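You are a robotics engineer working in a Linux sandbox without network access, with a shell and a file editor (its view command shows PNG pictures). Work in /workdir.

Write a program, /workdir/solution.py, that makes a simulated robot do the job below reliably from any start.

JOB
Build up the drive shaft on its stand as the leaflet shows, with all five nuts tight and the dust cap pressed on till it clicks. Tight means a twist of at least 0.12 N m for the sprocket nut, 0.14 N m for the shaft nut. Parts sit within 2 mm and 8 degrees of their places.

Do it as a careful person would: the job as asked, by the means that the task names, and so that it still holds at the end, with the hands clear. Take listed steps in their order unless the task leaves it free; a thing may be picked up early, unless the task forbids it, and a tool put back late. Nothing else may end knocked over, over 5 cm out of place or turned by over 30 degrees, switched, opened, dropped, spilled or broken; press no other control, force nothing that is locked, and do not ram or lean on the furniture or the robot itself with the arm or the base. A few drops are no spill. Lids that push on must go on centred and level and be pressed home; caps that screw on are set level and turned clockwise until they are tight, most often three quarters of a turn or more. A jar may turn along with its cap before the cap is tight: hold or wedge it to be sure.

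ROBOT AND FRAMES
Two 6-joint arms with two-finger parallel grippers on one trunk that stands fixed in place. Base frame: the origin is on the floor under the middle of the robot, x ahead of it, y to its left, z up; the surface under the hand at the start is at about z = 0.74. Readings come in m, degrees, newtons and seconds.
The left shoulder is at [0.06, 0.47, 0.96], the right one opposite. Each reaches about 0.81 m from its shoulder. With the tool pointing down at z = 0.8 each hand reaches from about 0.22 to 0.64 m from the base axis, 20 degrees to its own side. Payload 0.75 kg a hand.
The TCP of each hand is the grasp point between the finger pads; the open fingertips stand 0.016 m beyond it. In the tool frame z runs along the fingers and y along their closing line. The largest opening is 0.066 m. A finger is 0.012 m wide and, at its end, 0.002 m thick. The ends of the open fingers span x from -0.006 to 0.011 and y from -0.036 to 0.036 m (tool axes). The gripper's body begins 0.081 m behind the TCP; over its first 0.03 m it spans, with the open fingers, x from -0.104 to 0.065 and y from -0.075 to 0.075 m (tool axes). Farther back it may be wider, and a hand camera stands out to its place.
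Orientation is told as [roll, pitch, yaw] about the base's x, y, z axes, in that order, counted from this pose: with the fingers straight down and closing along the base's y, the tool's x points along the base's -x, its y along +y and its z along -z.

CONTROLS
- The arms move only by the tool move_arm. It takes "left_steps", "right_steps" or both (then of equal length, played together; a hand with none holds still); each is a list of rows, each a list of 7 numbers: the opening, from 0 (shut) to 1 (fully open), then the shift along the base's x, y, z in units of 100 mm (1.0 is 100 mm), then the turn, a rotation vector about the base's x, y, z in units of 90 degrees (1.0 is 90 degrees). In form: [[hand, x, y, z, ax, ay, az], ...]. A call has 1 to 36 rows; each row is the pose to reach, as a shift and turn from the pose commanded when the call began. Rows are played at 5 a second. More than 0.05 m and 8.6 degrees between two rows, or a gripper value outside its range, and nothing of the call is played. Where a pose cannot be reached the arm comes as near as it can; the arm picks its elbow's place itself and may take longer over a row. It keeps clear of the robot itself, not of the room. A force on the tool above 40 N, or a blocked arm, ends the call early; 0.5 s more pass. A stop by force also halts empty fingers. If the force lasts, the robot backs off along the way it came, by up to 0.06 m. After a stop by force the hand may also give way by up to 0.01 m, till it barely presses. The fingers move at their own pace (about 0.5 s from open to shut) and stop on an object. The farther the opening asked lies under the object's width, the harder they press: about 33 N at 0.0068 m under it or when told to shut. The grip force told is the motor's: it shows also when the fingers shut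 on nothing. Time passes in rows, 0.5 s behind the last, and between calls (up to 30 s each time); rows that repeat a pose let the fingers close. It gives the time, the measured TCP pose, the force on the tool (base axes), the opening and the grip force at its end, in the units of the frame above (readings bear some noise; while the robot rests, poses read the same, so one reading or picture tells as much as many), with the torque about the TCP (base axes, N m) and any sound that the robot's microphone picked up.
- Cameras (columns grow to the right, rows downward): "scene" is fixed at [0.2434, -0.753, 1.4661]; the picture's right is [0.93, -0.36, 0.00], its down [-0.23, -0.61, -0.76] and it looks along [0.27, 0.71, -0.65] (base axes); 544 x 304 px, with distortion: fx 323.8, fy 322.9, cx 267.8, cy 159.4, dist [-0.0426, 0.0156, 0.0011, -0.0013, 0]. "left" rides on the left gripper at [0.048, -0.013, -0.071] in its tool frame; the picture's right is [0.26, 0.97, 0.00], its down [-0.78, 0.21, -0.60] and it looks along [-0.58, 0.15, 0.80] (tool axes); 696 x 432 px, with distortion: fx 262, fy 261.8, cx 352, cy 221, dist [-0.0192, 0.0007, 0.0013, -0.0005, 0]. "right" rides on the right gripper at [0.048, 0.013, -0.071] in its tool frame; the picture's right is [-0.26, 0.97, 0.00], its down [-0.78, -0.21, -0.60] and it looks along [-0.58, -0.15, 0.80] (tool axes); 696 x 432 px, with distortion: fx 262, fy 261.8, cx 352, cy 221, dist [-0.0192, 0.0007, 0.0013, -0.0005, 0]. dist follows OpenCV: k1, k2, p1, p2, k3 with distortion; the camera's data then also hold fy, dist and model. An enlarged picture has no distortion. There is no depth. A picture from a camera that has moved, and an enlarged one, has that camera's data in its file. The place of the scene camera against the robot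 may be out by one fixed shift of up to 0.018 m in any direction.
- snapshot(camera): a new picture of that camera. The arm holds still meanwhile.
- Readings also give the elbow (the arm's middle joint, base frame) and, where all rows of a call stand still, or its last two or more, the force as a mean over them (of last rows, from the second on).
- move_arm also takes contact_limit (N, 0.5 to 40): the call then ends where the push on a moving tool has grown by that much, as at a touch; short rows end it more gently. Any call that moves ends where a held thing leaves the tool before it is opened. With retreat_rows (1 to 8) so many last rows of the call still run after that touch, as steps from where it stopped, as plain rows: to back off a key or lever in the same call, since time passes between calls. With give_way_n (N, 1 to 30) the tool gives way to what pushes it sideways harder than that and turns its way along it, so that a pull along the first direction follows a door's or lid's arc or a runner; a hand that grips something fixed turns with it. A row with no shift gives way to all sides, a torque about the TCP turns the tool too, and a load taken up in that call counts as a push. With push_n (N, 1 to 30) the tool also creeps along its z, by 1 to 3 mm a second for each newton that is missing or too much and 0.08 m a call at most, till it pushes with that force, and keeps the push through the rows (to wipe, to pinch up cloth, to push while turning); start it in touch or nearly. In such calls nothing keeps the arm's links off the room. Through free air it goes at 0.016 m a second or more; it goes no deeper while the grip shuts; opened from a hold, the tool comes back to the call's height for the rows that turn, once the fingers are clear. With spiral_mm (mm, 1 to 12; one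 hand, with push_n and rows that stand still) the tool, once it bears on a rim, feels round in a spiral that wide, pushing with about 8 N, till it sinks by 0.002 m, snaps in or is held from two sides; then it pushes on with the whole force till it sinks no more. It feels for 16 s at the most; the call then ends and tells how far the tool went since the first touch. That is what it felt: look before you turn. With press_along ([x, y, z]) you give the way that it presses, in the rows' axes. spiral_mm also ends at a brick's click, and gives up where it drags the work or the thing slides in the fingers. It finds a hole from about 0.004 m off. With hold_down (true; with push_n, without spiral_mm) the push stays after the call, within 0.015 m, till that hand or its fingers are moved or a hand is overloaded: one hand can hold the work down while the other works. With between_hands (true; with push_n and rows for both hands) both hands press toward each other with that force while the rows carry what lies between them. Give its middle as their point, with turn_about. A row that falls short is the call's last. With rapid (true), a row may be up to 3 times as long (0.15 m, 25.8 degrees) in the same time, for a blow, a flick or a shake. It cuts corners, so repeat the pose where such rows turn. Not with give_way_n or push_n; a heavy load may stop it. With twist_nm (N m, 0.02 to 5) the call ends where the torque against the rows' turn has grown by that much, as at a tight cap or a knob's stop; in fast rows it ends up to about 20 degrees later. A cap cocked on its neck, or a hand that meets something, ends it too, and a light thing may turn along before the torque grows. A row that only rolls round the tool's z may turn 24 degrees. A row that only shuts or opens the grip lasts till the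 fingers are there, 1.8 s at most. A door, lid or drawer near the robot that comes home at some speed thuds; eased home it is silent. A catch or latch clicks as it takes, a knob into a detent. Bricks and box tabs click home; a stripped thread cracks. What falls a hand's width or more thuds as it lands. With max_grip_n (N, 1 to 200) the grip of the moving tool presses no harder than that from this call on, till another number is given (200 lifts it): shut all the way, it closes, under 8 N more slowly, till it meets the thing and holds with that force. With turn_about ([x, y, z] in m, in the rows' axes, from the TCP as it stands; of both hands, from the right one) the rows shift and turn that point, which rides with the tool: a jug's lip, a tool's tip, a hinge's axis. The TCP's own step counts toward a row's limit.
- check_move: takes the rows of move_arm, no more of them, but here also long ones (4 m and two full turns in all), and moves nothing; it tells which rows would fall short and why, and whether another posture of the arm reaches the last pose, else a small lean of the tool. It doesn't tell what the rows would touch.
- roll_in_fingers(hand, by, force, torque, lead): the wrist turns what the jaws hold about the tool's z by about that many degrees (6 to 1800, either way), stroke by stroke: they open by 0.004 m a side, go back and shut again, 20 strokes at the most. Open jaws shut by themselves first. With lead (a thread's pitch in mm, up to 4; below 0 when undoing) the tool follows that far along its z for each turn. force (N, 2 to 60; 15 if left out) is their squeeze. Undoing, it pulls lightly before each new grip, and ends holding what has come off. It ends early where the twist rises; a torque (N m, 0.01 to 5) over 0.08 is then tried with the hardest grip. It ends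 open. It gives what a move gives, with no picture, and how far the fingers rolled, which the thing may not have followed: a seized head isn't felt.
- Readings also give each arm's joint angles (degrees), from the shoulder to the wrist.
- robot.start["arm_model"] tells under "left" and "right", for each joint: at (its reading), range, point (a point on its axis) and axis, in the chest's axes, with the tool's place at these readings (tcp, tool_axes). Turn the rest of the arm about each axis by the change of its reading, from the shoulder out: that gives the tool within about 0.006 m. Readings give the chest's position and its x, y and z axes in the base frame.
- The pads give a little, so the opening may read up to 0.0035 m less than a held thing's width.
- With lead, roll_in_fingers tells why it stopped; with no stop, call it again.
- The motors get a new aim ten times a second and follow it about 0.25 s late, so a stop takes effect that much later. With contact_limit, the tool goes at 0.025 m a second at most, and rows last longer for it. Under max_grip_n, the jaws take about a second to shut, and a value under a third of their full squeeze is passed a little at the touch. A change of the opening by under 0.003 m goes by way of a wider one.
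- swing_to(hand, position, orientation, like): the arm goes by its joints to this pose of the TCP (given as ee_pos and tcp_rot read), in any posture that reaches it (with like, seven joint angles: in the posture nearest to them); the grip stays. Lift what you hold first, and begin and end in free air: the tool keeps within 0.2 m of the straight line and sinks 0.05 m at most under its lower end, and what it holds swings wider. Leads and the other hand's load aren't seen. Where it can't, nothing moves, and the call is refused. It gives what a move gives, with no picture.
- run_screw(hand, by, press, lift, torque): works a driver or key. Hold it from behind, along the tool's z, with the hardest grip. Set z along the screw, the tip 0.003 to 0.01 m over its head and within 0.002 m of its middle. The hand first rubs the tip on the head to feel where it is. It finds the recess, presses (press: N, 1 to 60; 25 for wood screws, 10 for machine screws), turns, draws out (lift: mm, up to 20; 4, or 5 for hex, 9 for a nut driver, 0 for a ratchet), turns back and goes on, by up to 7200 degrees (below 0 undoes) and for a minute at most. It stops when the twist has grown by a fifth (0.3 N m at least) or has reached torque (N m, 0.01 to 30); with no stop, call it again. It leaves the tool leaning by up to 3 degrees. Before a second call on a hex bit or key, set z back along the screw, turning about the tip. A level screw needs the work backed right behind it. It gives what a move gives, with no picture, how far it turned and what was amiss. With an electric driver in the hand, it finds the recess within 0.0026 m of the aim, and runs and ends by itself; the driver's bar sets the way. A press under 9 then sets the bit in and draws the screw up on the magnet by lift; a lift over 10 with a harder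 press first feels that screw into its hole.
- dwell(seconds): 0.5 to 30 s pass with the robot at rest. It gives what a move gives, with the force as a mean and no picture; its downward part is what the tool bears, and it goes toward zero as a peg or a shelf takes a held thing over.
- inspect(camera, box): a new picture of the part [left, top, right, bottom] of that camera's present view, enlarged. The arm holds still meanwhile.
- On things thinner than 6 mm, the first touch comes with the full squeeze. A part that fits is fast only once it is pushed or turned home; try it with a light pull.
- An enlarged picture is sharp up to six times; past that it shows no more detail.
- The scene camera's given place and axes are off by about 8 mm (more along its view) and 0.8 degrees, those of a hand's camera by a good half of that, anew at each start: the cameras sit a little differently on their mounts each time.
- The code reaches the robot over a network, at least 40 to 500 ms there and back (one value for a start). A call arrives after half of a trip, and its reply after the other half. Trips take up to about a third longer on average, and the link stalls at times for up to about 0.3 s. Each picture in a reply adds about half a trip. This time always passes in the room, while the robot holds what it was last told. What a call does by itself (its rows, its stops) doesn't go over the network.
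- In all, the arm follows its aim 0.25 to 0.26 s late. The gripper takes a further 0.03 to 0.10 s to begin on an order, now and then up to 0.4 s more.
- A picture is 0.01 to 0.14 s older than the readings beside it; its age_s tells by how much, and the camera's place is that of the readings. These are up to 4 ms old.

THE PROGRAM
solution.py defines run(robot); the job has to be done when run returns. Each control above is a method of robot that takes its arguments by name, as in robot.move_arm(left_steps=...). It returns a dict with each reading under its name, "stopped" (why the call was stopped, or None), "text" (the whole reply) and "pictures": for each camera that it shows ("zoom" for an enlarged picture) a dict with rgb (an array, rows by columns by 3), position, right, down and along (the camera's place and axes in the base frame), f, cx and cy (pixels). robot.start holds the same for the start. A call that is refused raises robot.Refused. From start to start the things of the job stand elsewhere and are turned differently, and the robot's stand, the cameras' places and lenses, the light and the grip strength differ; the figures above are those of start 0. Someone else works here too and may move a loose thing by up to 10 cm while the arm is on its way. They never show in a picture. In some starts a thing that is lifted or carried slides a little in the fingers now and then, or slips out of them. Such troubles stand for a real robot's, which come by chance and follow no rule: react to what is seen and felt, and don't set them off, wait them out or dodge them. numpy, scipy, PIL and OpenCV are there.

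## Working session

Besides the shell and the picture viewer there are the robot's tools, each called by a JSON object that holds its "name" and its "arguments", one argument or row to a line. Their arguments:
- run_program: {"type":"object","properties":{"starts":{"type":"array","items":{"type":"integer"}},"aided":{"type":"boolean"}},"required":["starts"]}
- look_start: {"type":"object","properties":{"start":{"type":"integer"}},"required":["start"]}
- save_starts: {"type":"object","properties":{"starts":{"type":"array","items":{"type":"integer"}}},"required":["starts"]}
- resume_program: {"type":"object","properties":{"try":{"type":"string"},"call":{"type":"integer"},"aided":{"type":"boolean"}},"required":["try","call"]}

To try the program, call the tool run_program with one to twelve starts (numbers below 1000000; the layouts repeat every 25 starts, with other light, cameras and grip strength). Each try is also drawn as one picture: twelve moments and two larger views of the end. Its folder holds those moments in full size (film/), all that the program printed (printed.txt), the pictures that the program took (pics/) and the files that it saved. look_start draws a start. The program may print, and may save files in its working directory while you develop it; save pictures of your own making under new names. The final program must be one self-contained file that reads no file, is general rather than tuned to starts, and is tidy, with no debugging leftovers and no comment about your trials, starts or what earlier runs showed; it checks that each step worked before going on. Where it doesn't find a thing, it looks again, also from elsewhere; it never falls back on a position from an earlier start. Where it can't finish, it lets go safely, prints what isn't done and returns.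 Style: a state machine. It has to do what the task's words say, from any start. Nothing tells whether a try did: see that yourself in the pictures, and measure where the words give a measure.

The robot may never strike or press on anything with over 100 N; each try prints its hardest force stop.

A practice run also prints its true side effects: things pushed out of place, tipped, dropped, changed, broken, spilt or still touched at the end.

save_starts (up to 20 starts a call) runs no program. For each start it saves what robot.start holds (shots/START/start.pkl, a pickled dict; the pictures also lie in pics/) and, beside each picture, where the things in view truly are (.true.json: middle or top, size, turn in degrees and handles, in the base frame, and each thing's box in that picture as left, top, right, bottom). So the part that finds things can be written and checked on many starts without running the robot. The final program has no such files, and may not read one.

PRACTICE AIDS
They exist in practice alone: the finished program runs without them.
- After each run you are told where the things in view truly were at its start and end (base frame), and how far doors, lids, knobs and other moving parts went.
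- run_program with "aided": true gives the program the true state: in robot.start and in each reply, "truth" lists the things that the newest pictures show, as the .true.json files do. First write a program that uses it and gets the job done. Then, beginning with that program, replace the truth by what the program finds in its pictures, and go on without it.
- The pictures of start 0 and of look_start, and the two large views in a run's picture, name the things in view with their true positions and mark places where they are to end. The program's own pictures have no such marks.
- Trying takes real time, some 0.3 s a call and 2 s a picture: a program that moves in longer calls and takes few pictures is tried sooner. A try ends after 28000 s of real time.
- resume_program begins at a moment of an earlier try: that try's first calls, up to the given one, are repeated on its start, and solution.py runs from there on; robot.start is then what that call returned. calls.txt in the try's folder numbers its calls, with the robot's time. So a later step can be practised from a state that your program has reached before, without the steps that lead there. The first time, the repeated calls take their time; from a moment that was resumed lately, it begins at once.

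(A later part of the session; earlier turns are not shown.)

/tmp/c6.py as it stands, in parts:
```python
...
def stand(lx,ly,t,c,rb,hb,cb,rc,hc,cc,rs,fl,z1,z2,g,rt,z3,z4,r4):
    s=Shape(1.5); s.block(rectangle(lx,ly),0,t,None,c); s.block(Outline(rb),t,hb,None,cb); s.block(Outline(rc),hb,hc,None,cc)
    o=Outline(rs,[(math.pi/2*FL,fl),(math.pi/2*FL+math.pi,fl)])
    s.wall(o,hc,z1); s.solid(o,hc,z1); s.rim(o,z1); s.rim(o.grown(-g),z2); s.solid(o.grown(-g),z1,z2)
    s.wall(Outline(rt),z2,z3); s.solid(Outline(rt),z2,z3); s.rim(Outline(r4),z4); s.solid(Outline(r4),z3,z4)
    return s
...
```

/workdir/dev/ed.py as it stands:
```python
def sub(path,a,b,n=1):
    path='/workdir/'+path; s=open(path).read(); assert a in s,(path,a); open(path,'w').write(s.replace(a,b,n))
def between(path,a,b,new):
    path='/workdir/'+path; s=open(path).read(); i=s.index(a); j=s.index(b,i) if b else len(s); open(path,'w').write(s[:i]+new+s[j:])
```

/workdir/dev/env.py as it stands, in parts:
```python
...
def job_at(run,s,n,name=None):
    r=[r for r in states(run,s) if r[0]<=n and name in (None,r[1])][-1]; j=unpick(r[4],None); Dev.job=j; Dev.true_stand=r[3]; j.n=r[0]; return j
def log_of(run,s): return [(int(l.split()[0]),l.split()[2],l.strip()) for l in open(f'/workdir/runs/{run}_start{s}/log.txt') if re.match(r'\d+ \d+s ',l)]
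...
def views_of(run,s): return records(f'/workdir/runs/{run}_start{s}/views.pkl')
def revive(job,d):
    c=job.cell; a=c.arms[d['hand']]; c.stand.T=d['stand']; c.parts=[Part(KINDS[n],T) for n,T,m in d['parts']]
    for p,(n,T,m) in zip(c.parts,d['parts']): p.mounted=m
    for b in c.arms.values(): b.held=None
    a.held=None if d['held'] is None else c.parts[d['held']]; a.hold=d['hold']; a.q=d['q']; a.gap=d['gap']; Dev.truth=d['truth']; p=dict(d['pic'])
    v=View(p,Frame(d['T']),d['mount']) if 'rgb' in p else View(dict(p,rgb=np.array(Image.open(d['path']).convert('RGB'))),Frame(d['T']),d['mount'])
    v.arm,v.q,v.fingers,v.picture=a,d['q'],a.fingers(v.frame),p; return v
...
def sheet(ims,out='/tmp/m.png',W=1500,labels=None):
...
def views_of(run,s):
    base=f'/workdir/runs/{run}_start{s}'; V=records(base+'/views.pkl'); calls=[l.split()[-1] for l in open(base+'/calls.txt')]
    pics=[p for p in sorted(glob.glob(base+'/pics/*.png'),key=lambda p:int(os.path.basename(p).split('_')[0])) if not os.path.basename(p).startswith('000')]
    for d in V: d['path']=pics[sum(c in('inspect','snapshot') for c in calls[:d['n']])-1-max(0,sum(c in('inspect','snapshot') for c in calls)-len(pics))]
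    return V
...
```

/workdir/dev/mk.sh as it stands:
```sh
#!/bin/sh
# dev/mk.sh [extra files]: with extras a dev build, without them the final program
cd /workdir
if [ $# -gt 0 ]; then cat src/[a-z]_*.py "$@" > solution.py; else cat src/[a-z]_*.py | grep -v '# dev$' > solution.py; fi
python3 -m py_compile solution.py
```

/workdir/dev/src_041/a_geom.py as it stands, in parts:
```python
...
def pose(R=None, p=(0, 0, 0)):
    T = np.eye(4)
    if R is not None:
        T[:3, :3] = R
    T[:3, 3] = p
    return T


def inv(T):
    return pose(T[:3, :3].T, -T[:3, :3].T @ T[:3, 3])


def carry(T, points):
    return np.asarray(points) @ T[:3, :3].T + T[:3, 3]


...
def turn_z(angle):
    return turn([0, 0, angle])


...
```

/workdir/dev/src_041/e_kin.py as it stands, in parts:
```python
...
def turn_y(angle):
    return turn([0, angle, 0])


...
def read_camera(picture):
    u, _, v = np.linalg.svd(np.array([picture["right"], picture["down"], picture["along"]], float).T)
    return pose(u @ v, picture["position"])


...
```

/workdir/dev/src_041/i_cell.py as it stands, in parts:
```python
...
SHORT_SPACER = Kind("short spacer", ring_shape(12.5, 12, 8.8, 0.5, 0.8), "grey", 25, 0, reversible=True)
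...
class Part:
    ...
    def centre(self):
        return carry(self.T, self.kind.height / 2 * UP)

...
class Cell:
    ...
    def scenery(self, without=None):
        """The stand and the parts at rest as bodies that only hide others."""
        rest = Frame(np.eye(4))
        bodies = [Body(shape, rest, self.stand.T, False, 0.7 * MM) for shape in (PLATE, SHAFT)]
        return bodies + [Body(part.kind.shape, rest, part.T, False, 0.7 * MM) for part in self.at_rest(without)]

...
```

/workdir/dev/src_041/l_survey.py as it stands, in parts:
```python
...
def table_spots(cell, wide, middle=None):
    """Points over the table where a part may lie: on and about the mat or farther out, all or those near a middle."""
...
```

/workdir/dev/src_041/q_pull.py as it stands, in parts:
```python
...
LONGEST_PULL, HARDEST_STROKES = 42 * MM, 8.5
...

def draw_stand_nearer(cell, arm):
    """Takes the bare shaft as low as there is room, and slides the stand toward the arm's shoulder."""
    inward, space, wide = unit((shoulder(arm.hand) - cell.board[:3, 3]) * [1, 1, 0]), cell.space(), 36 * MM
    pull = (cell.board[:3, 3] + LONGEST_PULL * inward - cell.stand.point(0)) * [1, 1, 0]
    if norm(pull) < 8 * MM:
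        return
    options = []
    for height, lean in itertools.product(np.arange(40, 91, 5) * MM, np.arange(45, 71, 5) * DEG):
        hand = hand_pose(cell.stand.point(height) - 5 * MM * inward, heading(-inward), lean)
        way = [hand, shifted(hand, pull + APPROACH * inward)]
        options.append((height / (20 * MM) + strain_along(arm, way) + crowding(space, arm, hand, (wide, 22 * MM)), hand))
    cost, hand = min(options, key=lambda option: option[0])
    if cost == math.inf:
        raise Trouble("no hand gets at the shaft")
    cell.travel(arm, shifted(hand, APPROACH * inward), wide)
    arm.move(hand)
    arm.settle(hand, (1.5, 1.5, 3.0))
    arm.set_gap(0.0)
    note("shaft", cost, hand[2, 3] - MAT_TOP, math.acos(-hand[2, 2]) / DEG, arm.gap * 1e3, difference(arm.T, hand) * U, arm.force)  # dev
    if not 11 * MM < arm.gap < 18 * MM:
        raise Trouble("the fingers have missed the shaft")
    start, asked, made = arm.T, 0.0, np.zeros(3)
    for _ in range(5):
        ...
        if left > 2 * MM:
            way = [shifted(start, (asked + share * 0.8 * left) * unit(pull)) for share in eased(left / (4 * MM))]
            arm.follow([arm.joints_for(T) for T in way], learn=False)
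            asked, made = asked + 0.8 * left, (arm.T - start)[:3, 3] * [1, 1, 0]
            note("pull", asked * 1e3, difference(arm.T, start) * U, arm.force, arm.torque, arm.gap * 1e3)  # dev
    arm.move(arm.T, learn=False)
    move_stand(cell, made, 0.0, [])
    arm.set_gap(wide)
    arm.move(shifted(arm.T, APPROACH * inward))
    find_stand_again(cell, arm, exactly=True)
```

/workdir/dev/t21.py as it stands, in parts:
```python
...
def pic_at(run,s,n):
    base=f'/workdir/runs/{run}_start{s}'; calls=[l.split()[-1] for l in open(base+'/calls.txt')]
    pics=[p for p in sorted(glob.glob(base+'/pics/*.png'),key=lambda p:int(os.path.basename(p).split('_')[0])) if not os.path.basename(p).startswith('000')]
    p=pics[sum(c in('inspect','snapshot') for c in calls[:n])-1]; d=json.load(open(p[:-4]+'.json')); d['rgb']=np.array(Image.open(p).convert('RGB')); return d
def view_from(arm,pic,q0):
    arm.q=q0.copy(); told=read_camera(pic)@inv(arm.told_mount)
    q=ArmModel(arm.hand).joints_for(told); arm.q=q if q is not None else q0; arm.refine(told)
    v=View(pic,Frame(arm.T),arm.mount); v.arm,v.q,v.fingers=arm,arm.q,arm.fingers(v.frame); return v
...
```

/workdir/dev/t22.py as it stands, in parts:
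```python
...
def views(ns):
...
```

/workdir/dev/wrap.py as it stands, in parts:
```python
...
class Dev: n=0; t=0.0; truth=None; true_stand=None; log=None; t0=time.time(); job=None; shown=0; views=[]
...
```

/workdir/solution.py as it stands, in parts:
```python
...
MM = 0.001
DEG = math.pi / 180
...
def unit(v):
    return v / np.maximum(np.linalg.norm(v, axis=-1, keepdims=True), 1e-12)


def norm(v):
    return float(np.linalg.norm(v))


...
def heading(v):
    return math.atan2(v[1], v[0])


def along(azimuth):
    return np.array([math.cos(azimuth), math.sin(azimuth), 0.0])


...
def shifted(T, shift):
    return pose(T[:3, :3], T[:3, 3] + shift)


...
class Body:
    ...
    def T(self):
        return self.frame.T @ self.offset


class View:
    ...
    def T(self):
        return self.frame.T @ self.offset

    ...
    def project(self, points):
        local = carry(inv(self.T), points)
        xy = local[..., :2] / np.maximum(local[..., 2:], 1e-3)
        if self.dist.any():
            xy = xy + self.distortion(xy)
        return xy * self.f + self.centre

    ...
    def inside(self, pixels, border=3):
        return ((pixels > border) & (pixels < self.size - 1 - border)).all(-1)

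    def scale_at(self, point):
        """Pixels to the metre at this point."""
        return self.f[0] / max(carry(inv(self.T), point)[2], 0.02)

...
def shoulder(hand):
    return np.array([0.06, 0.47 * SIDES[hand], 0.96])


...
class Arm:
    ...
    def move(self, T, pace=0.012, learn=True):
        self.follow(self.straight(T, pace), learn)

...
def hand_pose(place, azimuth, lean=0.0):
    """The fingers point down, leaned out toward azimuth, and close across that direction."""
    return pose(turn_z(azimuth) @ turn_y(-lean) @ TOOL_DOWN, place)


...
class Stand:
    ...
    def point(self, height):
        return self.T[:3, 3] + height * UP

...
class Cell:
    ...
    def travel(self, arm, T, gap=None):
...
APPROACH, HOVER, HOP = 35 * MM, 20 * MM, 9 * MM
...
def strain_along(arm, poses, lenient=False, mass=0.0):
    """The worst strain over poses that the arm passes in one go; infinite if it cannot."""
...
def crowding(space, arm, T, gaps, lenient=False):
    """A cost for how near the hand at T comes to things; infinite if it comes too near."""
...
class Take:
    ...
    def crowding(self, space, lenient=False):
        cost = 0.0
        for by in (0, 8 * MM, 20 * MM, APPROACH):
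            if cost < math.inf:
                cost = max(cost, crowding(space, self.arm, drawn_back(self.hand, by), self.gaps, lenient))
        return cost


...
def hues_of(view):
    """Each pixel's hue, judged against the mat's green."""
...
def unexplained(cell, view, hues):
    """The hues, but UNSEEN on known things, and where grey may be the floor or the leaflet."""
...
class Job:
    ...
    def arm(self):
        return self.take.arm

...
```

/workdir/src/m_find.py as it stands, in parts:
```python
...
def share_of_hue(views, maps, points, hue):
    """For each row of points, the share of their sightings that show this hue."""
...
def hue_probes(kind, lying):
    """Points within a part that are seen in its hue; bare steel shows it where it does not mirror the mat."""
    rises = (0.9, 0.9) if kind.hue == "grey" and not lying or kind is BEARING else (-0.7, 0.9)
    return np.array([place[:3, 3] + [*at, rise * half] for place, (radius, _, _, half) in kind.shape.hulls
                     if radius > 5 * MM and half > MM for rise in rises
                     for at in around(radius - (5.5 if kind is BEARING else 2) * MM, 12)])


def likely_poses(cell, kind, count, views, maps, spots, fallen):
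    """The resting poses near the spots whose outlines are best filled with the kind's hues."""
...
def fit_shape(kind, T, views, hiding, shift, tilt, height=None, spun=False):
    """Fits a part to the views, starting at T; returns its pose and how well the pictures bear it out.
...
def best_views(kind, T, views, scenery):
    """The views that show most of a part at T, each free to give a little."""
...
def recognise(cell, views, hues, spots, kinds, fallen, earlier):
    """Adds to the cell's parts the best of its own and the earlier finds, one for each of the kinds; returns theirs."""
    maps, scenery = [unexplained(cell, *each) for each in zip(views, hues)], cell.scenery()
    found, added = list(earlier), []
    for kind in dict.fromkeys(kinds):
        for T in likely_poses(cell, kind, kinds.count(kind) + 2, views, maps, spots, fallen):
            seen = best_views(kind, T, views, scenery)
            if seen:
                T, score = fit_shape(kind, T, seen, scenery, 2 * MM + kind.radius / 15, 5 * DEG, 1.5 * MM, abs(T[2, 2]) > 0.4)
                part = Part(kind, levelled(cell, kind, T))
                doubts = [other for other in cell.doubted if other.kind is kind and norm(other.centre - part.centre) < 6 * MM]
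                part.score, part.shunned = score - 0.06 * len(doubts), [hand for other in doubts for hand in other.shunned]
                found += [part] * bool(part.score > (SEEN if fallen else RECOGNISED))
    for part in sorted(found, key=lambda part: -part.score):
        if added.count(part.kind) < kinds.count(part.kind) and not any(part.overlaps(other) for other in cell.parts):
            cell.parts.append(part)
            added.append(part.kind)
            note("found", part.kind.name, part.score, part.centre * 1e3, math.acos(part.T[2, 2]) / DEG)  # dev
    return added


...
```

```bash
cd /workdir; grep -n "def likely_poses" -B42 -A32 src/m_find.py; grep -n "def table_spots" -A22 src/*.py; grep -n "def survey" -A30 src/*.py; sed -n 44,59p src/z_job.py; grep -n "spacer" shots/14/pics/*.true.json | head
```

```text
42-    return hits / (sightings + 0.4 * points.shape[1])
43-
44-
45-def board_edge(x, y):
46-    """How far a point on the board's axes lies beyond the board's edge, and the way out over it."""
47-    beyond = [BOARD[0, 0] - x, x - BOARD[1, 0], BOARD[0, 1] - y, y - BOARD[1, 1]]
48-    side = int(np.argmax(beyond))
49-    return beyond[side], along([math.pi, 0, -math.pi / 2, math.pi / 2][side])
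50-
51-
52-def resting_poses(kind, x, y, fallen):
53-    """The poses, on the board's axes, in which a part can rest with its middle over this point."""
54-    beyond, out = board_edge(x, y)
55-    step, radius, half = -BOARD[0, 2], kind.radius, kind.height / 2
56-    level = 0.0 if beyond < 0 else -step
57-    ways = []
58-    if beyond < 4 * MM:
59-        ways.append((np.eye(3), 0.0))
60-    if beyond > radius - 4 * MM:
61-        ways.append((np.eye(3), -step))
62-    if -4 * MM < beyond < radius + half:
63-        tilt = 0.0
64-        for _ in range(4):
65-            tilt = math.atan2(step, max(beyond - half * math.sin(tilt), 0) + radius * math.cos(tilt))
66-        ways.append((turn(np.cross(UP, out) * tilt), -step))
67-    if kind is WASHER and norm(np.array([x, y, 0]) - np.mean(STICKS, 0)[:3, 3]) < 15 * MM:
68-        ways = [(np.eye(3), STICK.points[:, 2].max())]
69-    if fallen and not kind.reversible:
70-        ways += [(R @ OVER[:3, :3], low) for R, low in ways]
71-    if kind.tall and kind is not CAP or (fallen or beyond > 0) and kind in (CAP, BEARING, SHORT_SPACER, SHAFT_NUT):
72-        ways += [(turn_z(spin * DEG) @ turn_y(math.pi / 2), level) for spin in range(0, 360 if kind is BEARING else 180, 20)]
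73-    return [pose(R, [x, y, low - ((kind.skin - half * UP) @ R[2]).min()]) @ inv(kind.middle) for R, low in ways]
74-
75-
76-def hue_probes(kind, lying):
77-    """Points within a part that are seen in its hue; bare steel shows it where it does not mirror the mat."""
78-    rises = (0.9, 0.9) if kind.hue == "grey" and not lying or kind is BEARING else (-0.7, 0.9)
79-    return np.array([place[:3, 3] + [*at, rise * half] for place, (radius, _, _, half) in kind.shape.hulls
80-                     if radius > 5 * MM and half > MM for rise in rises
81-                     for at in around(radius - (5.5 if kind is BEARING else 2) * MM, 12)])
82-
83-
84:def likely_poses(cell, kind, count, views, maps, spots, fallen):
85-    """The resting poses near the spots whose outlines are best filled with the kind's hues."""
86-    pitch = max(2.5 * MM, kind.radius / 12)
87-    x, y, _ = carry(inv(cell.board), spots).T
88-    grid = np.array(list(itertools.product(*(np.arange(v.min() - 0.06, v.max() + 0.06, pitch) for v in (x, y)), [0])))
89-    grid = grid[(grid[:, 0] > TABLE_EDGE) & ((grid[:, 0] < LEAFLET_FOOT) | (np.abs(grid[:, 1]) > 0.28))]
90-    near = kind.middle[:3, 3] + np.array([[*at, -0.005] for at in around(0.7 * kind.radius, 8)])
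91-    shares = share_of_hue(views, maps, carry(cell.board, grid[:, None] + near), kind.hue)
92-    grid = grid[np.argsort(-shares)[:min(1500, (shares > 0.12).sum())]]
93-    poses = np.array([cell.board @ T for x, y, _ in grid for T in resting_poses(kind, x, y, fallen)]).reshape(-1, 4, 4)
94-    lying = np.abs(poses[:, 2, 2]) < 0.4
95-    probes = np.where(lying[:, None, None], hue_probes(kind, True), hue_probes(kind, False))
96-    shares = share_of_hue(views, maps, probes @ poses[:, :3, :3].transpose(0, 2, 1) + poses[:, None, :3, 3], kind.hue)
97-    centres, chosen, places = (poses @ kind.middle)[:, :3, 3], [], 0
98-    while places < count and shares.max(initial=0) > 0.2:
99-        best = shares.argmax()
100-        here = np.linalg.norm(centres - centres[best], axis=1) < kind.shape.extent
101-        rivals = np.where(here & (shares > (0.5 if fallen else 0.72) * shares[best]), shares, 0)
102-        for _ in range(14 if fallen else 4):
103-            if rivals.max() > 0:
104-                pick = rivals.argmax()
105-                chosen.append(poses[pick])
106-                rivals[(poses[:, :3, 2] @ poses[pick, :3, 2] > 0.99) | lying & (lying[pick] and not fallen)] = 0
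107-        shares[here], places = 0, places + 1
108-    return chosen + [turned_over(kind, T) for T in chosen if abs(T[2, 2]) < 0.4 and not kind.reversible]
109-
110-
111-def unspun(T, like, period=None):
112-    """The pose T turned about its own axis till it is most like another: by whole periods, or freely."""
113-    spin = heading(like[:3, 0] @ swing(T[:3, 2], like[:3, 2]) @ T[:3, :2])
114-    return T @ pose(turn_z(spin - wrap(spin, period) if period else spin))
115-
116-
src/l_survey.py:10:def table_spots(cell, wide, middle=None):
src/l_survey.py-11-    """Points over the table where a part may lie: on and about the mat or farther out, all or those near a middle."""
src/l_survey.py-12-    ahead, aside = (0.25, 0.56) if wide else (0.17, 0.41)
src/l_survey.py-13-    grid = np.array(list(itertools.product(np.arange(-0.24, ahead, 0.025), np.arange(-0.55, 0.56, 0.025), [0.005])))
src/l_survey.py-14-    grid = grid[(np.abs(grid[:, 1]) < aside) & ((grid[:, 0] < 0.17) | (np.abs(grid[:, 1]) > 0.3))]
src/l_survey.py-15-    spots = carry(cell.board, grid)
src/l_survey.py-16-    local = np.abs(carry(inv(cell.stand.T), spots))
src/l_survey.py-17-    spots = spots[(local[:, 0] > 0.07) | (local[:, 1] > 0.085)]
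src/l_survey.py-18-    return spots if middle is None else spots[np.linalg.norm((spots - middle)[:, :2], axis=1) < 0.14]
src/l_survey.py-19-
src/l_survey.py-20-
src/l_survey.py-21-def lookouts(cell, spots, twist, dips):
src/l_survey.py-22-    """Poses from which a hand's camera can look at the spots: arm, pose, target and the spots shown."""
src/l_survey.py-23-    space, scenery, targets, found = cell.space(), cell.scenery(), [], []
src/l_survey.py-24-    for spot in sorted(spots, key=lambda spot: norm(spot - spots.mean(0))):
src/l_survey.py-25-        if all(norm(spot - target) > 0.09 for target in targets):
src/l_survey.py-26-            targets.append(spot)
src/l_survey.py-27-    for arm, target, dip, swung in itertools.product(cell.arms.values(), targets, dips, (-25, 25)):
src/l_survey.py-28-        azimuth = heading(target - shoulder(arm.hand)) + (swung + twist) * DEG
src/l_survey.py-29-        T = viewing_pose(arm, target, azimuth, dip * DEG, 0.33, 0, 22 * DEG)
src/l_survey.py-30-        q = arm.model.easy_joints(T)
src/l_survey.py-31-        if q is not None and q[2] > 40 * DEG and min(space.room(arm, q, FULL_OPENING)) > 0.035:
src/l_survey.py-32-            wide, box = arm.window(T, target, SURVEY_RADIUS)
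src/l_survey.py:42:def survey(cell, spots, attempt):
src/l_survey.py-43-    """Pictures that show each of the spots twice, as far as that can be done; each attempt looks from other places."""
src/l_survey.py-44-    options = lookouts(cell, spots, (0, 12, -12)[attempt % 3], ((55, 72), (42, 62))[attempt % 2])
src/l_survey.py-45-    need, chosen, views = np.full(len(spots), 1.0), [], []
src/l_survey.py-46-    while options and len(chosen) < 14 + 4 * (attempt > 0):
src/l_survey.py-47-        best = max(range(len(options)), key=lambda k: need[options[k][3]].sum())
src/l_survey.py-48-        if len(chosen) > 1 and need[options[best][3]].sum() < 3.5:
src/l_survey.py-49-            break
src/l_survey.py-50-        chosen.append(options.pop(best))
src/l_survey.py-51-        need[chosen[-1][3]] = np.where(need[chosen[-1][3]] == 1, 0.3, 0)
src/l_survey.py-52-    for arm in sorted(cell.arms.values(), key=cell.parked):
src/l_survey.py-53-        mine = [option for option in chosen if option[0] is arm]
src/l_survey.py-54-        while mine:
src/l_survey.py-55-            nearest = min(range(len(mine)), key=lambda k: np.abs(arm.joints_for(mine[k][1]) - arm.q).max())
src/l_survey.py-56-            _, T, target, _ = mine.pop(nearest)
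src/l_survey.py-57-            cell.travel(arm, T, FULL_OPENING)
src/l_survey.py-58-            views.append(arm.look(target, SURVEY_RADIUS))
src/l_survey.py-59-    return views
        while self.unready:
            ready_arm(self.unready[0])
            self.unready.pop(0)
        while self.ungauged:
            gauge_arm(self.cell, self.ungauged[0])
            self.ungauged.pop(0)
        return self.plan

    def search(self):
        """Looks for the parts whose places are not known: first near where one was lost, then all over the table."""
        cell, near, self.last_seen = self.cell, self.last_seen, None
        self.searches, self.surveys = self.searches + 1, self.surveys + 1
        spots = table_spots(cell, self.searches > 1 or near is not None, near)
        find_parts(cell, survey(cell, spots, self.surveys - 1 if self.searches > 1 else 0), spots, self.fallen or self.searches > 2)
        return self.plan
grep: shots/14/pics/*.true.json: No such file or directory
```

```bash
cd /workdir; cat > /tmp/e2.py <<'EOF'
exec(open('/workdir/dev/ed.py').read())
between('src/q_pull.py','def draw_stand_nearer','    cost, hand = min(options','''def draw_stand_nearer(cell, arm):
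    """Slides the stand toward the arm's shoulder by the bare shaft, held low so that it does not tip, and off its flats."""
    inward, space, wide = unit((shoulder(arm.hand) - cell.board[:3, 3]) * [1, 1, 0]), cell.space(), 36 * MM
    pull = (cell.board[:3, 3] + LONGEST_PULL * inward - cell.stand.point(0)) * [1, 1, 0]
    if norm(pull) < 8 * MM:
        return
    options, ahead = [], heading(cell.stand.T[:, 0])
    for height, lean, askew in itertools.product((40, 45, 50, 55), range(40, 66, 5), range(-30, 31, 10)):
        back = -along(ahead + askew * DEG)
        hand = hand_pose(cell.stand.point(height * MM) - 5 * MM * back, heading(-back), lean * DEG)
        way = [shifted(hand, APPROACH * back), hand, shifted(hand, pull + APPROACH * back)]
        options.append((height / 20 + strain_along(arm, way) + crowding(space, arm, hand, (wide, 22 * MM)), hand, back))
''')
sub('src/q_pull.py','cost, hand = min(options','cost, hand, back = min(options')
sub('src/q_pull.py','cell.travel(arm, shifted(hand, APPROACH * inward), wide)','cell.travel(arm, shifted(hand, APPROACH * back), wide)')
sub('src/q_pull.py','arm.move(shifted(arm.T, APPROACH * inward))','arm.move(shifted(arm.T, APPROACH * back))')
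EOF
python3 /tmp/e2.py; ls -t dev/*.py | head -12; tail -25 runs/040_start16/solution.py; grep -n "LEAFLET_FOOT\b.*=\|^BOARD" src/*.py; python3 -c "
for l in open('/workdir/runs/039_start14/log.txt'):
    if 'found' in l: print(l.strip())"
cat > /tmp/t32.py <<'EOF'
exec(open('/workdir/dev/env.py').read())
j=job_at('039',14,92); print(j.cell.board[:3,3], j.searches,j.surveys)
V=views_of('039',14); print([(d['n'],d['tag']) for d in V][:40])
t=V[-1]['truth']; print(type(t)); 
for k in (t.items() if isinstance(t,dict) else t): print(str(k)[:170])
EOF
OMP_NUM_THREADS=1 python3 /tmp/t32.py
```

```text
dev/t30.py
dev/solution_041.py
dev/mock.py
dev/t32.py
dev/t31.py
dev/t29.py
dev/t28.py
dev/t27.py
dev/t26.py
dev/t25.py
dev/p37.py
dev/t24.py
    if state.__name__ in ('plan','pick','carry','screw','align','check','mount','preview'):
        known=job.seat and job.seat.known
        if job.seat: job.seat.known={}
        b=io.BytesIO(); Pick(b).dump(job)
        if job.seat: job.seat.known=known
        with open('states.pkl','ab') as f: pickle.dump((Dev.n,state.__name__,job.done,Dev.true_stand,b.getvalue()),f)
def blame(trouble):
    note('TROUBLE',type(trouble).__name__,trouble,'@',' '.join('%s:%d'%(f.name,f.lineno) for f in traceback.extract_tb(trouble.__traceback__)[1:]))
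RESUME=None; UNTIL=1; LIMIT=2500
def run(robot):
    robot=Spy(robot)
    try:
        if RESUME:
            Dev.n,name,_,Dev.true_stand,data=[r for r in records(RESUME[0]+'/states.pkl') if r[:2]==RESUME[1:]][0]
            job=unpick(data,robot); job.calibrate=getattr(job,name)
        else:
            w=[t['centre'] for t in Dev.truth or [] if 'washer' in t['name']]
            Dev.true_stand=np.array([w[0][0]+.16,w[0][1]+.17,.751]) if w else None
            job=Job(robot)
        if UNTIL:
            plan=job.plan; job.plan=functools.wraps(plan)(lambda: None if job.done>=UNTIL else plan()); Pick.persistent_id=(lambda old: lambda s,o: ('none',) if getattr(o,'__wrapped__',None) else old(s,o))(Pick.persistent_id)
        job.run()
    except Exception:
        note('CRASH',traceback.format_exc()); print('CRASH',traceback.format_exc()[-400:])
    note('END real %.0f cpu %.0f'%(time.time()-Dev.t0,time.process_time()))
src/i_cell.py:48:BOARD = np.array([[-0.21, -0.36, -0.011], [0.13, 0.36, 0.0]])
src/i_cell.py:49:TABLE_EDGE, LEAFLET_FOOT = -0.248, 0.183
63 99s found brake disc 0.73 [518.6 328.7 758.5] 0.00
63 99s found blue sprocket hub 0.66 [302.1 -312.4 762.0] 0.00
63 99s found red disc hub 0.64 [567.6 -145.6 762.0] 0.00
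63 99s found chain sprocket 0.63 [574.8 -361.8 755.2] 8.47
63 99s found clamp plate 0.65 [416.9 186.9 756.9] 0.00
63 99s found ball bearing 0.64 [338.7 36.7 757.0] 0.00
63 99s found dust cap 0.73 [299.0 183.4 762.0] 0.00
63 99s found long spacer 0.67 [346.9 286.1 762.0] 0.00
63 99s found shaft nut 0.67 [382.5 -44.8 755.8] 0.00
63 99s found sprocket nut 0.59 [614.5 78.9 763.4] 0.00
63 99s found sprocket nut 0.58 [341.3 -65.9 763.4] 0.00
63 99s found short spacer 0.57 [283.0 -119.5 752.7] 44.09
63 99s found shaft washer 0.57 [340.1 -157.7 760.5] 0.00
63 99s found sprocket nut 0.53 [649.0 -133.3 752.4] 0.00
63 99s found sprocket nut 0.53 [427.7 -373.6 752.4] 0.00
90 159s found short spacer 0.44 [492.4 442.2 748.7] 13.84
Traceback (most recent call last):
  File "/tmp/t32.py", line 2, in <module>
    j=job_at('039',14,92); print(j.cell.board[:3,3], j.searches,j.surveys)
                                                                ^^^^^^^^^
AttributeError: 'Job' object has no attribute 'surveys'
```

```bash
cd /workdir; cat > /tmp/t32.py <<'EOF'
exec(open('/workdir/dev/env.py').read())
j=job_at('039',14,92); cell=j.cell; print(cell.board[:3,3])
V=views_of('039',14); print([(d['n'],d['tag']) for d in V][:60])
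calls=[l.split()[-1] for l in open('/workdir/runs/039_start14/calls.txt')]
exec(open('/workdir/dev/t21.py').read().split("if __name__")[0].split("\n",1)[1])
log=log_of('039',14); P=np.array([0.645,0.269,0.752]); ims=[]; labs=[]
for d in V:
    if d['n']>95: continue
    v=revive(j,d)
    for Q in (P+cell.stand.T[:3,3]-Dev.true_stand, np.array([.4924,.4422,.7487])):
        px=v.project(Q)
        if v.inside(px[None],10)[0]:
            r=int(v.scale_at(Q)*0.045); im=cv2.getRectSubPix(v.rgb,(2*r,2*r),tuple(map(float,px))); h=hues_of(v)
            pal=np.array([[0,160,0],[200,150,80],[160,160,160],[255,220,0],[0,0,255],[160,0,200],[255,0,0],[0,0,0]],np.uint8)
            hm=cv2.getRectSubPix(pal[unexplained(cell,v,h)],(2*r,2*r),tuple(map(float,px)))
            ims.append(np.hstack([cv2.resize(x,(240,240))[::-1,::-1] for x in (im,hm)])); labs.append('%d %s %.2f'%(d['n'],d['tag'],Q[1]))
sheet(ims,labels=labs)
EOF
OMP_NUM_THREADS=1 python3 /tmp/t32.py; grep -n "def scenery" -A10 src/i_cell.py; grep -n "UNTIL" dev/*.py | head -5; head -c 300 runs/040_start16/solution.py >/dev/null
```

```text
[0.5 0.  0.8]
[(122, 'seen'), (129, 'hold'), (131, 'hold'), (132, 'stack'), (148, 'mounted'), (235, 'seen'), (240, 'hold'), (242, 'hold'), (243, 'stack'), (258, 'mounted'), (348, 'stack'), (350, 'seen'), (358, 'hold'), (360, 'hold'), (376, 'mounted'), (463, 'stack'), (465, 'seen'), (473, 'hold'), (475, 'hold'), (487, 'mounted'), (573, 'seen'), (581, 'hold'), (583, 'hold'), (584, 'stack'), (596, 'mounted')]
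112:    def scenery(self, without=None):
113-        """The stand and the parts at rest as bodies that only hide others."""
114-        rest = Frame(np.eye(4))
115-        bodies = [Body(shape, rest, self.stand.T, False, 0.7 * MM) for shape in (PLATE, SHAFT)]
116-        return bodies + [Body(part.kind.shape, rest, part.T, False, 0.7 * MM) for part in self.at_rest(without)]
117-
118-    def travel(self, arm, T, gap=None):
119-        goal = arm.joints_for(T)
120-        load = carry(arm.hold, arm.held.kind.skin) if arm.held else None
121-        self.park(self.other(arm))
122-        way = find_way(self.space(arm), arm, goal, load)
dev/p36.py:2:RESUME=('/workdir/runs/035_start101',370,'align'); UNTIL=10; LIMIT=800
dev/wrap.py:77:RESUME=None; UNTIL=None; LIMIT=2500
dev/wrap.py:88:        if UNTIL:
dev/wrap.py:89:            plan=job.plan; job.plan=functools.wraps(plan)(lambda: None if job.done>=UNTIL else plan()); Pick.persistent_id=(lambda old: lambda s,o: ('none',) if getattr(o,'__wrapped__',None) else old(s,o))(Pick.persistent_id)
Traceback (most recent call last):
    fh = fp.fileno()
         ^^^^^^^^^
AttributeError: '_idat' object has no attribute 'fileno'

During handling of the above exception, another exception occurred:

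Traceback (most recent call last):
  File "/tmp/t32.py", line 17, in <module>
    sheet(ims,labels=labs)
    ~~~~~^^^^^^^^^^^^^^^^^
  File "<string>", line 37, in sheet
ValueError: cannot write empty image
```

View /tmp/m.png

```bash
cd /workdir; cat runs/039_start14/pics/$(ls runs/039_start14/pics | grep zoom.json | sed -n 30p) | tr -d ' \n' | head -c 500; echo; grep -n "def look" -A16 src/f_arm.py | head -30; cat > /tmp/t32.py <<'EOF'
exec(open('/workdir/dev/env.py').read())
j=job_at('039',14,92); cell=j.cell
calls=[l.split()[-1] for l in open('/workdir/runs/039_start14/calls.txt')]
exec(open('/workdir/dev/t21.py').read().split("if __name__")[0].split("\n",1)[1])
P=np.array([0.645,0.269,0.752])+cell.stand.T[:3,3]-Dev.true_stand; ims=[]; labs=[]; views=[]
for n in range(35,91):
    if calls[n-1]!='inspect': continue
    pic=pic_at('039',14,n); hand=pic.get('camera') or pic.get('of')
    if hand not in ('left','right'):
        C=read_camera(pic); hand=min(('left','right'),key=lambda h: abs((C@inv(cell.arms[h].told_mount))[2,1]))
    arm=cell.arms[hand]; v=view_from(arm,pic,arm.q); views.append((n,v))
    for Q in (P, np.array([.4924,.4422,.7487])):
        px=v.project(Q)
        if v.inside(px[None],10)[0]:
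            r=int(v.scale_at(Q)*0.045); im=cv2.getRectSubPix(v.rgb,(2*r,2*r),tuple(map(float,px))); h=hues_of(v)
            pal=np.array([[0,160,0],[200,150,80],[160,160,160],[255,220,0],[0,0,255],[160,0,200],[255,0,0],[0,0,0]],np.uint8)
            hm=cv2.getRectSubPix(pal[unexplained(cell,v,h)],(2*r,2*r),tuple(map(float,px)))
            ims.append(np.hstack([cv2.resize(x,(240,240))[::-1,::-1] for x in (im,hm)])); labs.append('%d %s %.2f'%(n,hand,Q[1]))
if __name__=='__main__': sheet(ims,labels=labs)
EOF
OMP_NUM_THREADS=1 python3 /tmp/t32.py; echo "UNTIL=1; LIMIT=600" > /tmp/p42.py; dev/mk.sh dev/wrap.py /tmp/p42.py
```

```text
{"position":[0.2934,-0.5309,0.9769],"right":[-0.718,0.6686,0.1936],"down":[0.357,0.1148,0.927],"along":[0.5976,0.7347,-0.321],"f":523.8,"cx":325.5,"cy":446.1,"age_s":0.024}
241:    def look(self, centre=None, radius=None):
242-        """A picture from the hand's camera, enlarged about a sphere if one is given; its frame is the hand's."""
243-        if centre is None:
244-            reply = self.robot.snapshot(camera=self.hand)
245-            picture = dict(reply["pictures"][self.hand])
246-            picture.update(cx=picture["cx"] - 0.5, cy=picture["cy"] - 0.5)
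247-        else:
248-            reply = self.robot.inspect(camera=self.hand, box=[int(x) for x in self.window(self.T, centre, radius)[1]])
249-            picture = reply["pictures"]["zoom"]
250-        self.sounds += [str(reply["heard"])] if reply.get("heard") else []
251-        self.refine(read_camera(picture) @ inv(self.told_mount))
252-        view = View(picture, Frame(self.T), self.mount)
253-        view.arm, view.q, view.fingers = self, self.q, self.fingers(view.frame)
254-        view.picture = picture  # dev
255-        return view
256-
257-    def measure_mount(self):
Traceback (most recent call last):
  File "/tmp/t32.py", line 5, in <module>
    P=np.array([0.645,0.269,0.752])+cell.stand.T[:3,3]-Dev.true_stand; ims=[]; labs=[]; views=[]
      ~~~~~~~~~~~~~~~~~~~~~~~~~~~~~~~~~~~~~~~~~~~~~~~~^~~~~~~~~~~~~~~
TypeError: unsupported operand type(s) for -: 'float' and 'NoneType'
```

View /tmp/m.png

{"name": "run_program", "arguments": {
  "starts": [41]
}}

```text
start 41: the program ran to its end; ended at 304 s after 179 calls; force stops 0; side effects: none; picture: runs/042_start41/film.png
truly, at the start (base frame, m): ball bearing middle [0.486, 0.008, 0.757], turned -76.0 degrees; short spacer middle [0.375, -0.012, 0.752], turned -91.0 degrees; red disc hub middle [0.406, 0.247, 0.762], turned -60.0 degrees; brake disc middle [0.673, 0.295, 0.758], turned 86.0 degrees; clamp plate middle [0.444, 0.096, 0.757], turned 86.0 degrees; long spacer middle [0.436, 0.354, 0.762], turned -31.0 degrees; ball bearing middle [0.527, 0.338, 0.757], turned -122.0 degrees; short spacer middle [0.537, 0.236, 0.757], turned -123.0 degrees; blue sprocket hub middle [0.65, -0.144, 0.762], turned -71.0 degrees; chain sprocket middle [0.595, -0.394, 0.754],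 turned -65.0 degrees; shaft washer middle [0.44, -0.159, 0.76], turned -99.0 degrees; sprocket nut middle [0.471, -0.359, 0.752], turned -121.0 degrees; sprocket nut middle [0.435, -0.06, 0.763], turned 142.0 degrees; sprocket nut middle [0.656, -0.251, 0.763], turned 124.0 degrees; sprocket nut middle [0.403, -0.261, 0.763], turned 43.0 degrees; shaft nut middle [0.396, -0.304, 0.756], turned -127.0 degrees
truly, at the end (base frame, m): ball bearing middle [0.568, 0.036, 0.785], turned -148.0 degrees; short spacer middle [0.375, -0.012, 0.752], turned -91.0 degrees; red disc hub middle [0.406, 0.247, 0.762], turned -60.0 degrees; brake disc middle [0.673, 0.295, 0.758], turned 86.0 degrees; clamp plate middle [0.444, 0.096, 0.757], turned 86.0 degrees; long spacer middle [0.436, 0.354, 0.762], turned -31.0 degrees; ball bearing middle [0.527, 0.338, 0.757], turned -122.0 degrees; short spacer middle [0.537, 0.236, 0.757], turned -123.0 degrees; blue sprocket hub middle [0.65, -0.144, 0.762], turned -71.0 degrees; chain sprocket middle [0.595, -0.394, 0.754], turned -65.0 degrees; shaft washer middle [0.44, -0.159, 0.76], turned -99.0 degrees; sprocket nut middle [0.471, -0.359, 0.752], turned -121.0 degrees; sprocket nut middle [0.435, -0.06, 0.763], turned 142.0 degrees; sprocket nut middle [0.656, -0.251, 0.763], turned 124.0 degrees; sprocket nut middle [0.403, -0.261, 0.763], turned 43.0 degrees; shaft nut middle [0.396, -0.304, 0.756], turned -127.0 degrees
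Step 1: the ball bearing is in its place.
```

```bash
cd /workdir; grep -h "shaft \|pull \|stand again\|TROUBLE" runs/042_start41/log.txt | grep -v found | head; sed -i 's/+cell.stand.T\[:3,3\]-Dev.true_stand/+cell.stand.T[:3,3]-np.array([.500,.012,.751])*0-cell.stand.T[:3,3]/' /tmp/t32.py; OMP_NUM_THREADS=1 python3 /tmp/t32.py
```

```text
141 238s shaft 2.47 0.04 55.00 16.60 [-0.3 0.5 1.0 0.2 -0.3 -0.2] [-3.1 3.6 2.0]
142 242s pull 33.60 [-26.2 18.7 0.3 -0.0 -0.2 -0.7] [18.1 -18.1 -10.4] [-0.0 0.0 0.2] 16.60
143 243s pull 41.57 [-31.6 23.2 0.7 -0.1 -0.5 -0.6] [19.5 -17.7 -10.3] [-0.1 -0.2 0.1] 16.60
144 244s pull 43.87 [-34.2 24.8 0.3 -0.1 -0.3 -0.9] [17.8 -17.2 -11.1] [0.0 -0.2 -0.1] 16.60
149 254s stand again 0.48 [1.8 0.0 -0.0] -1.81
```

View /tmp/m.png

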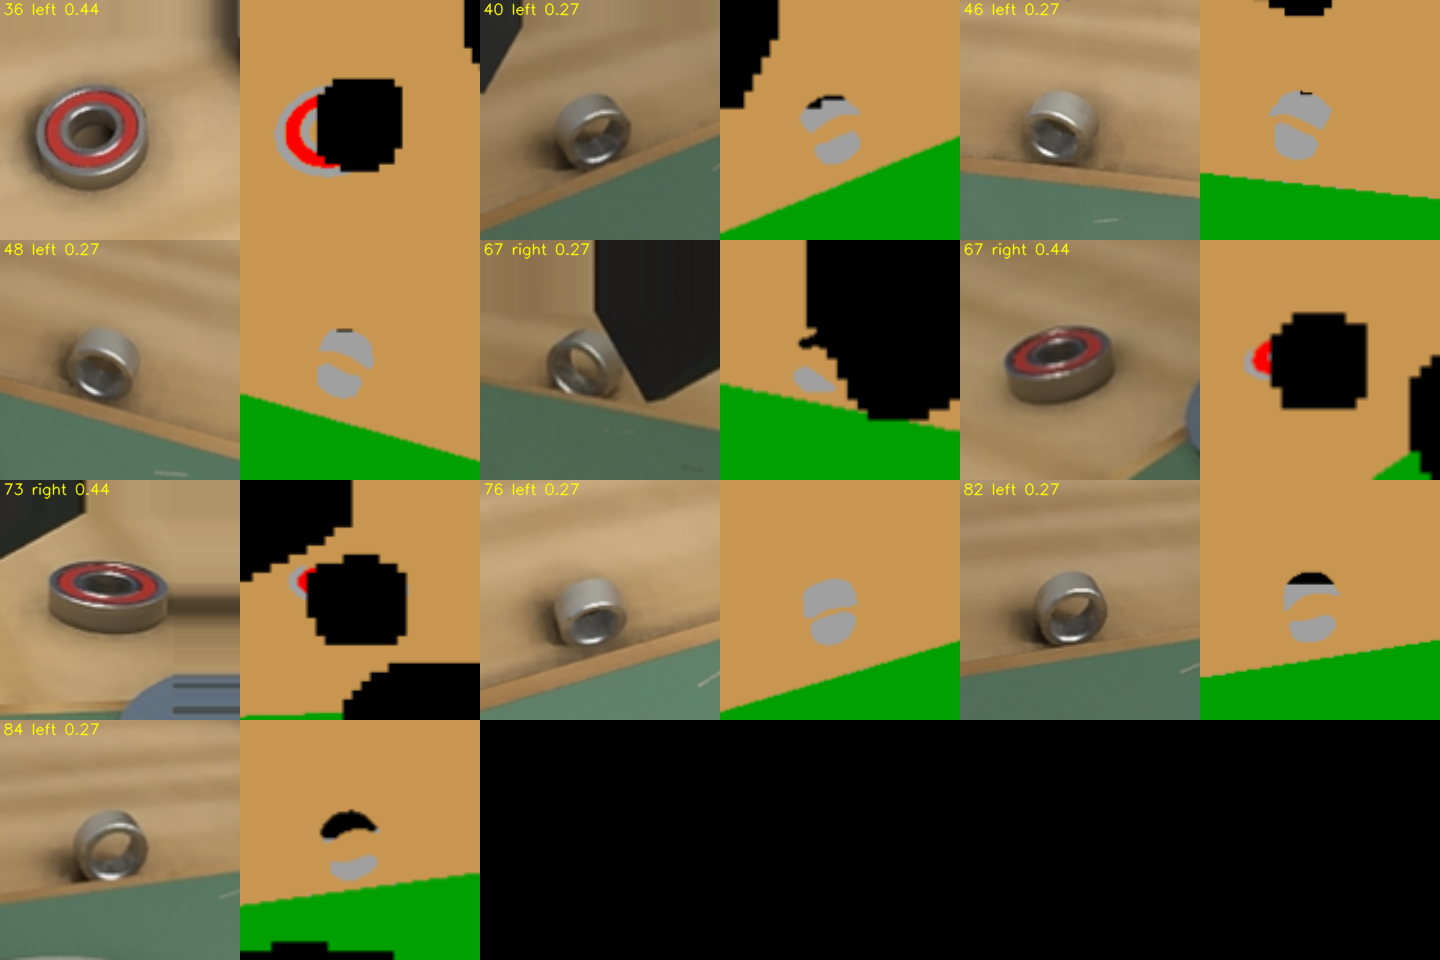

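```bash
cd /workdir; dev/mk.sh; cat > /tmp/t33.py <<'EOF'
__name__='x'; exec(open('/tmp/t32.py').read())
cell.parts=[p for p in cell.parts if p.centre[1]<0.43]
for lo,hi,fallen in ((35,63,False),(64,91,False),(64,91,True)):
    vs=[v for n,v in views if lo<=n<=hi and v.inside(v.project(P)[None],10)[0] and v.arm.hand=='left']; maps=[unexplained(cell,v,hues_of(v)) for v in vs]; sc=cell.scenery()
    spots=table_spots(cell,True,P); spots=spots[np.linalg.norm((spots-P)[:,:2],axis=1)<0.04]; kind=SHORT_SPACER; print('--',lo,fallen,len(vs),carry(inv(cell.board),P)*1e3)
    for T in likely_poses(cell,kind,1,vs,maps,spots,fallen)[:8]:
        seen=best_views(kind,T,vs,sc); T2,s=fit_shape(kind,T,seen,sc,2*MM+kind.radius/15,5*DEG,1.5*MM,abs(T[2,2])>0.4)
        print((T@kind.middle)[:3,3]*1e3,T[:3,2].round(2).tolist(),'->',(T2@kind.middle)[:3,3]*1e3,T2[:3,2].round(2).tolist(),'%.2f'%s)
    for spin in (0,20,160):
        T=pose(turn_z(spin*DEG)@turn_y(math.pi/2),P)@inv(kind.middle); T2,s=fit_shape(kind,T,best_views(kind,T,vs,sc),sc,2*MM+kind.radius/15,5*DEG,1.5*MM,False)
        print('true',spin,(T2@kind.middle)[:3,3]*1e3,T2[:3,2].round(2).tolist(),'%.2f'%s, share_of_hue(vs,maps,carry(T2,hue_probes(kind,True))[None],'grey')[0].round(2))
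EOF
OMP_NUM_THREADS=1 timeout 50 python3 /tmp/t33.py; grep -c . runs/042_start41/log.txt; grep "found\|END" runs/042_start41/log.txt | tail -7
```

```text
-- 35 False 3 [149.5 253.3   1. ]
[640.5 273.1 752.5] [0.16, 0.99, 0.0] -> [639.4 273.3 752.8] [0.11, 0.99, 0.09] 0.15
[643.  273.2 746. ] [0.0, 0.0, 1.0] -> [642.2 273.8 749. ] [-0.33, -0.04, 0.94] 0.26
true 0 [641.6 273.  751.4] [0.99, -0.09, 0.08] 0.43 0.41
true 20 [642.6 272.6 751.3] [0.96, 0.28, -0.01] 0.28 0.5
true 160 [641.6 272.9 751.3] [-0.99, 0.11, -0.08] 0.42 0.4
-- 64 False 3 [149.5 253.3   1. ]
[640.5 273.1 752.5] [0.16, 0.99, 0.0] -> [643.  274.5 752.4] [0.26, 0.96, 0.1] 0.17
[640.5 273.1 746. ] [0.0, 0.0, 1.0] -> [640.1 272.9 746.7] [-0.08, 0.12, 0.99] 0.30
[640.5 273.1 750.5] [0.42, 0.0, 0.91] -> [640.6 273.2 749.9] [0.38, 0.12, 0.92] 0.33
true 0 [641.2 273.6 751.8] [0.99, -0.1, 0.06] 0.50 0.44
true 20 [641.2 272.7 751.6] [1.0, -0.06, 0.03] 0.45 0.47
true 160 [641.3 273.6 751.7] [-0.99, 0.11, -0.06] 0.50 0.38
-- 64 True 3 [149.5 253.3   1. ]
[640.5 273.1 752.5] [0.16, 0.99, 0.0] -> [643.  274.5 752.4] [0.26, 0.96, 0.1] 0.17
[640.5 273.1 752.5] [0.49, 0.87, 0.0] -> [640.9 273.6 752.8] [0.42, 0.91, 0.02] 0.16
[643.  273.2 752.5] [-0.18, 0.98, 0.0] -> [641.3 274.  752.4] [-0.44, 0.88, 0.19] 0.28
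[640.5 273.1 752.5] [-0.51, 0.86, 0.0] -> [641.  274.  751.9] [-0.56, 0.78, 0.27] 0.28
[643.  273.2 752.5] [-0.77, 0.64, 0.0] -> [640.7 274.  752.2] [-0.99, 0.13, -0.07] 0.49
[640.5 273.1 752.5] [1.0, 0.01, 0.0] -> [640.  274.3 752.6] [0.99, -0.1, 0.06] 0.50
[637.9 275.6 752.5] [0.76, 0.65, 0.0] -> [640.3 274.  753.2] [0.43, 0.9, 0.06] 0.16
[637.9 275.6 752.5] [0.94, 0.35, 0.0] -> [639.2 274.7 753. ] [0.99, -0.08, 0.06] 0.50
true 0 [641.2 273.6 751.8] [0.99, -0.1, 0.06] 0.50 0.44
true 20 [641.2 272.7 751.6] [1.0, -0.06, 0.03] 0.45 0.47
true 160 [641.3 273.6 751.7] [-0.99, 0.11, -0.06] 0.50 0.38
75
63 103s found sprocket nut 0.61 [657.0 -255.7 763.4] 0.00
63 103s found sprocket nut 0.59 [472.0 -363.0 752.4] 0.00
63 103s found sprocket nut 0.57 [435.8 -63.3 763.4] 0.00
63 103s found shaft washer 0.56 [442.2 -161.2 760.5] 0.00
63 103s found sprocket nut 0.53 [403.7 -264.3 763.4] 0.00
63 103s found shaft nut 0.62 [396.7 -307.1 755.8] 0.00
179 303s END real 429 cpu 40
```

```bash
cd /workdir; python3 - <<'EOF'
exec(open('/workdir/dev/ed.py').read())
sub('src/m_find.py','kinds.count(kind) + 2, views','kinds.count(kind) + 2 + 3 * fallen, views')
import random
print([random.randrange(200,1000000) for _ in range(10)])
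EOF
dev/mk.sh; cp solution.py dev/solution_043.py; grep -n "note(\|show(\|# dev\|open(" solution.py | head; python3 -m pyflakes solution.py 2>/dev/null | head; OMP_NUM_THREADS=1 timeout 70 python3 dev/mock.py 22 | tail -2 | cut -c1-250; dev/mk.sh; cmp solution.py dev/solution_043.py; diff dev/solution_041.py solution.py | grep -c '^[<>]'
```

```text
[637273, 746879, 722119, 994417, 294012, 606517, 33743, 414443, 926806, 608089]
828:        self.note(robot.start)
833:    def note(self, reply):
873:            self.note(self.robot.move_arm(**{self.hand + "_steps": rows, **({"rapid": True} if rapid else {})}))
Step 17: the dust cap is in its place.
The drive shaft is built up, its five nuts are tight and the dust cap has clicked home.
47
```

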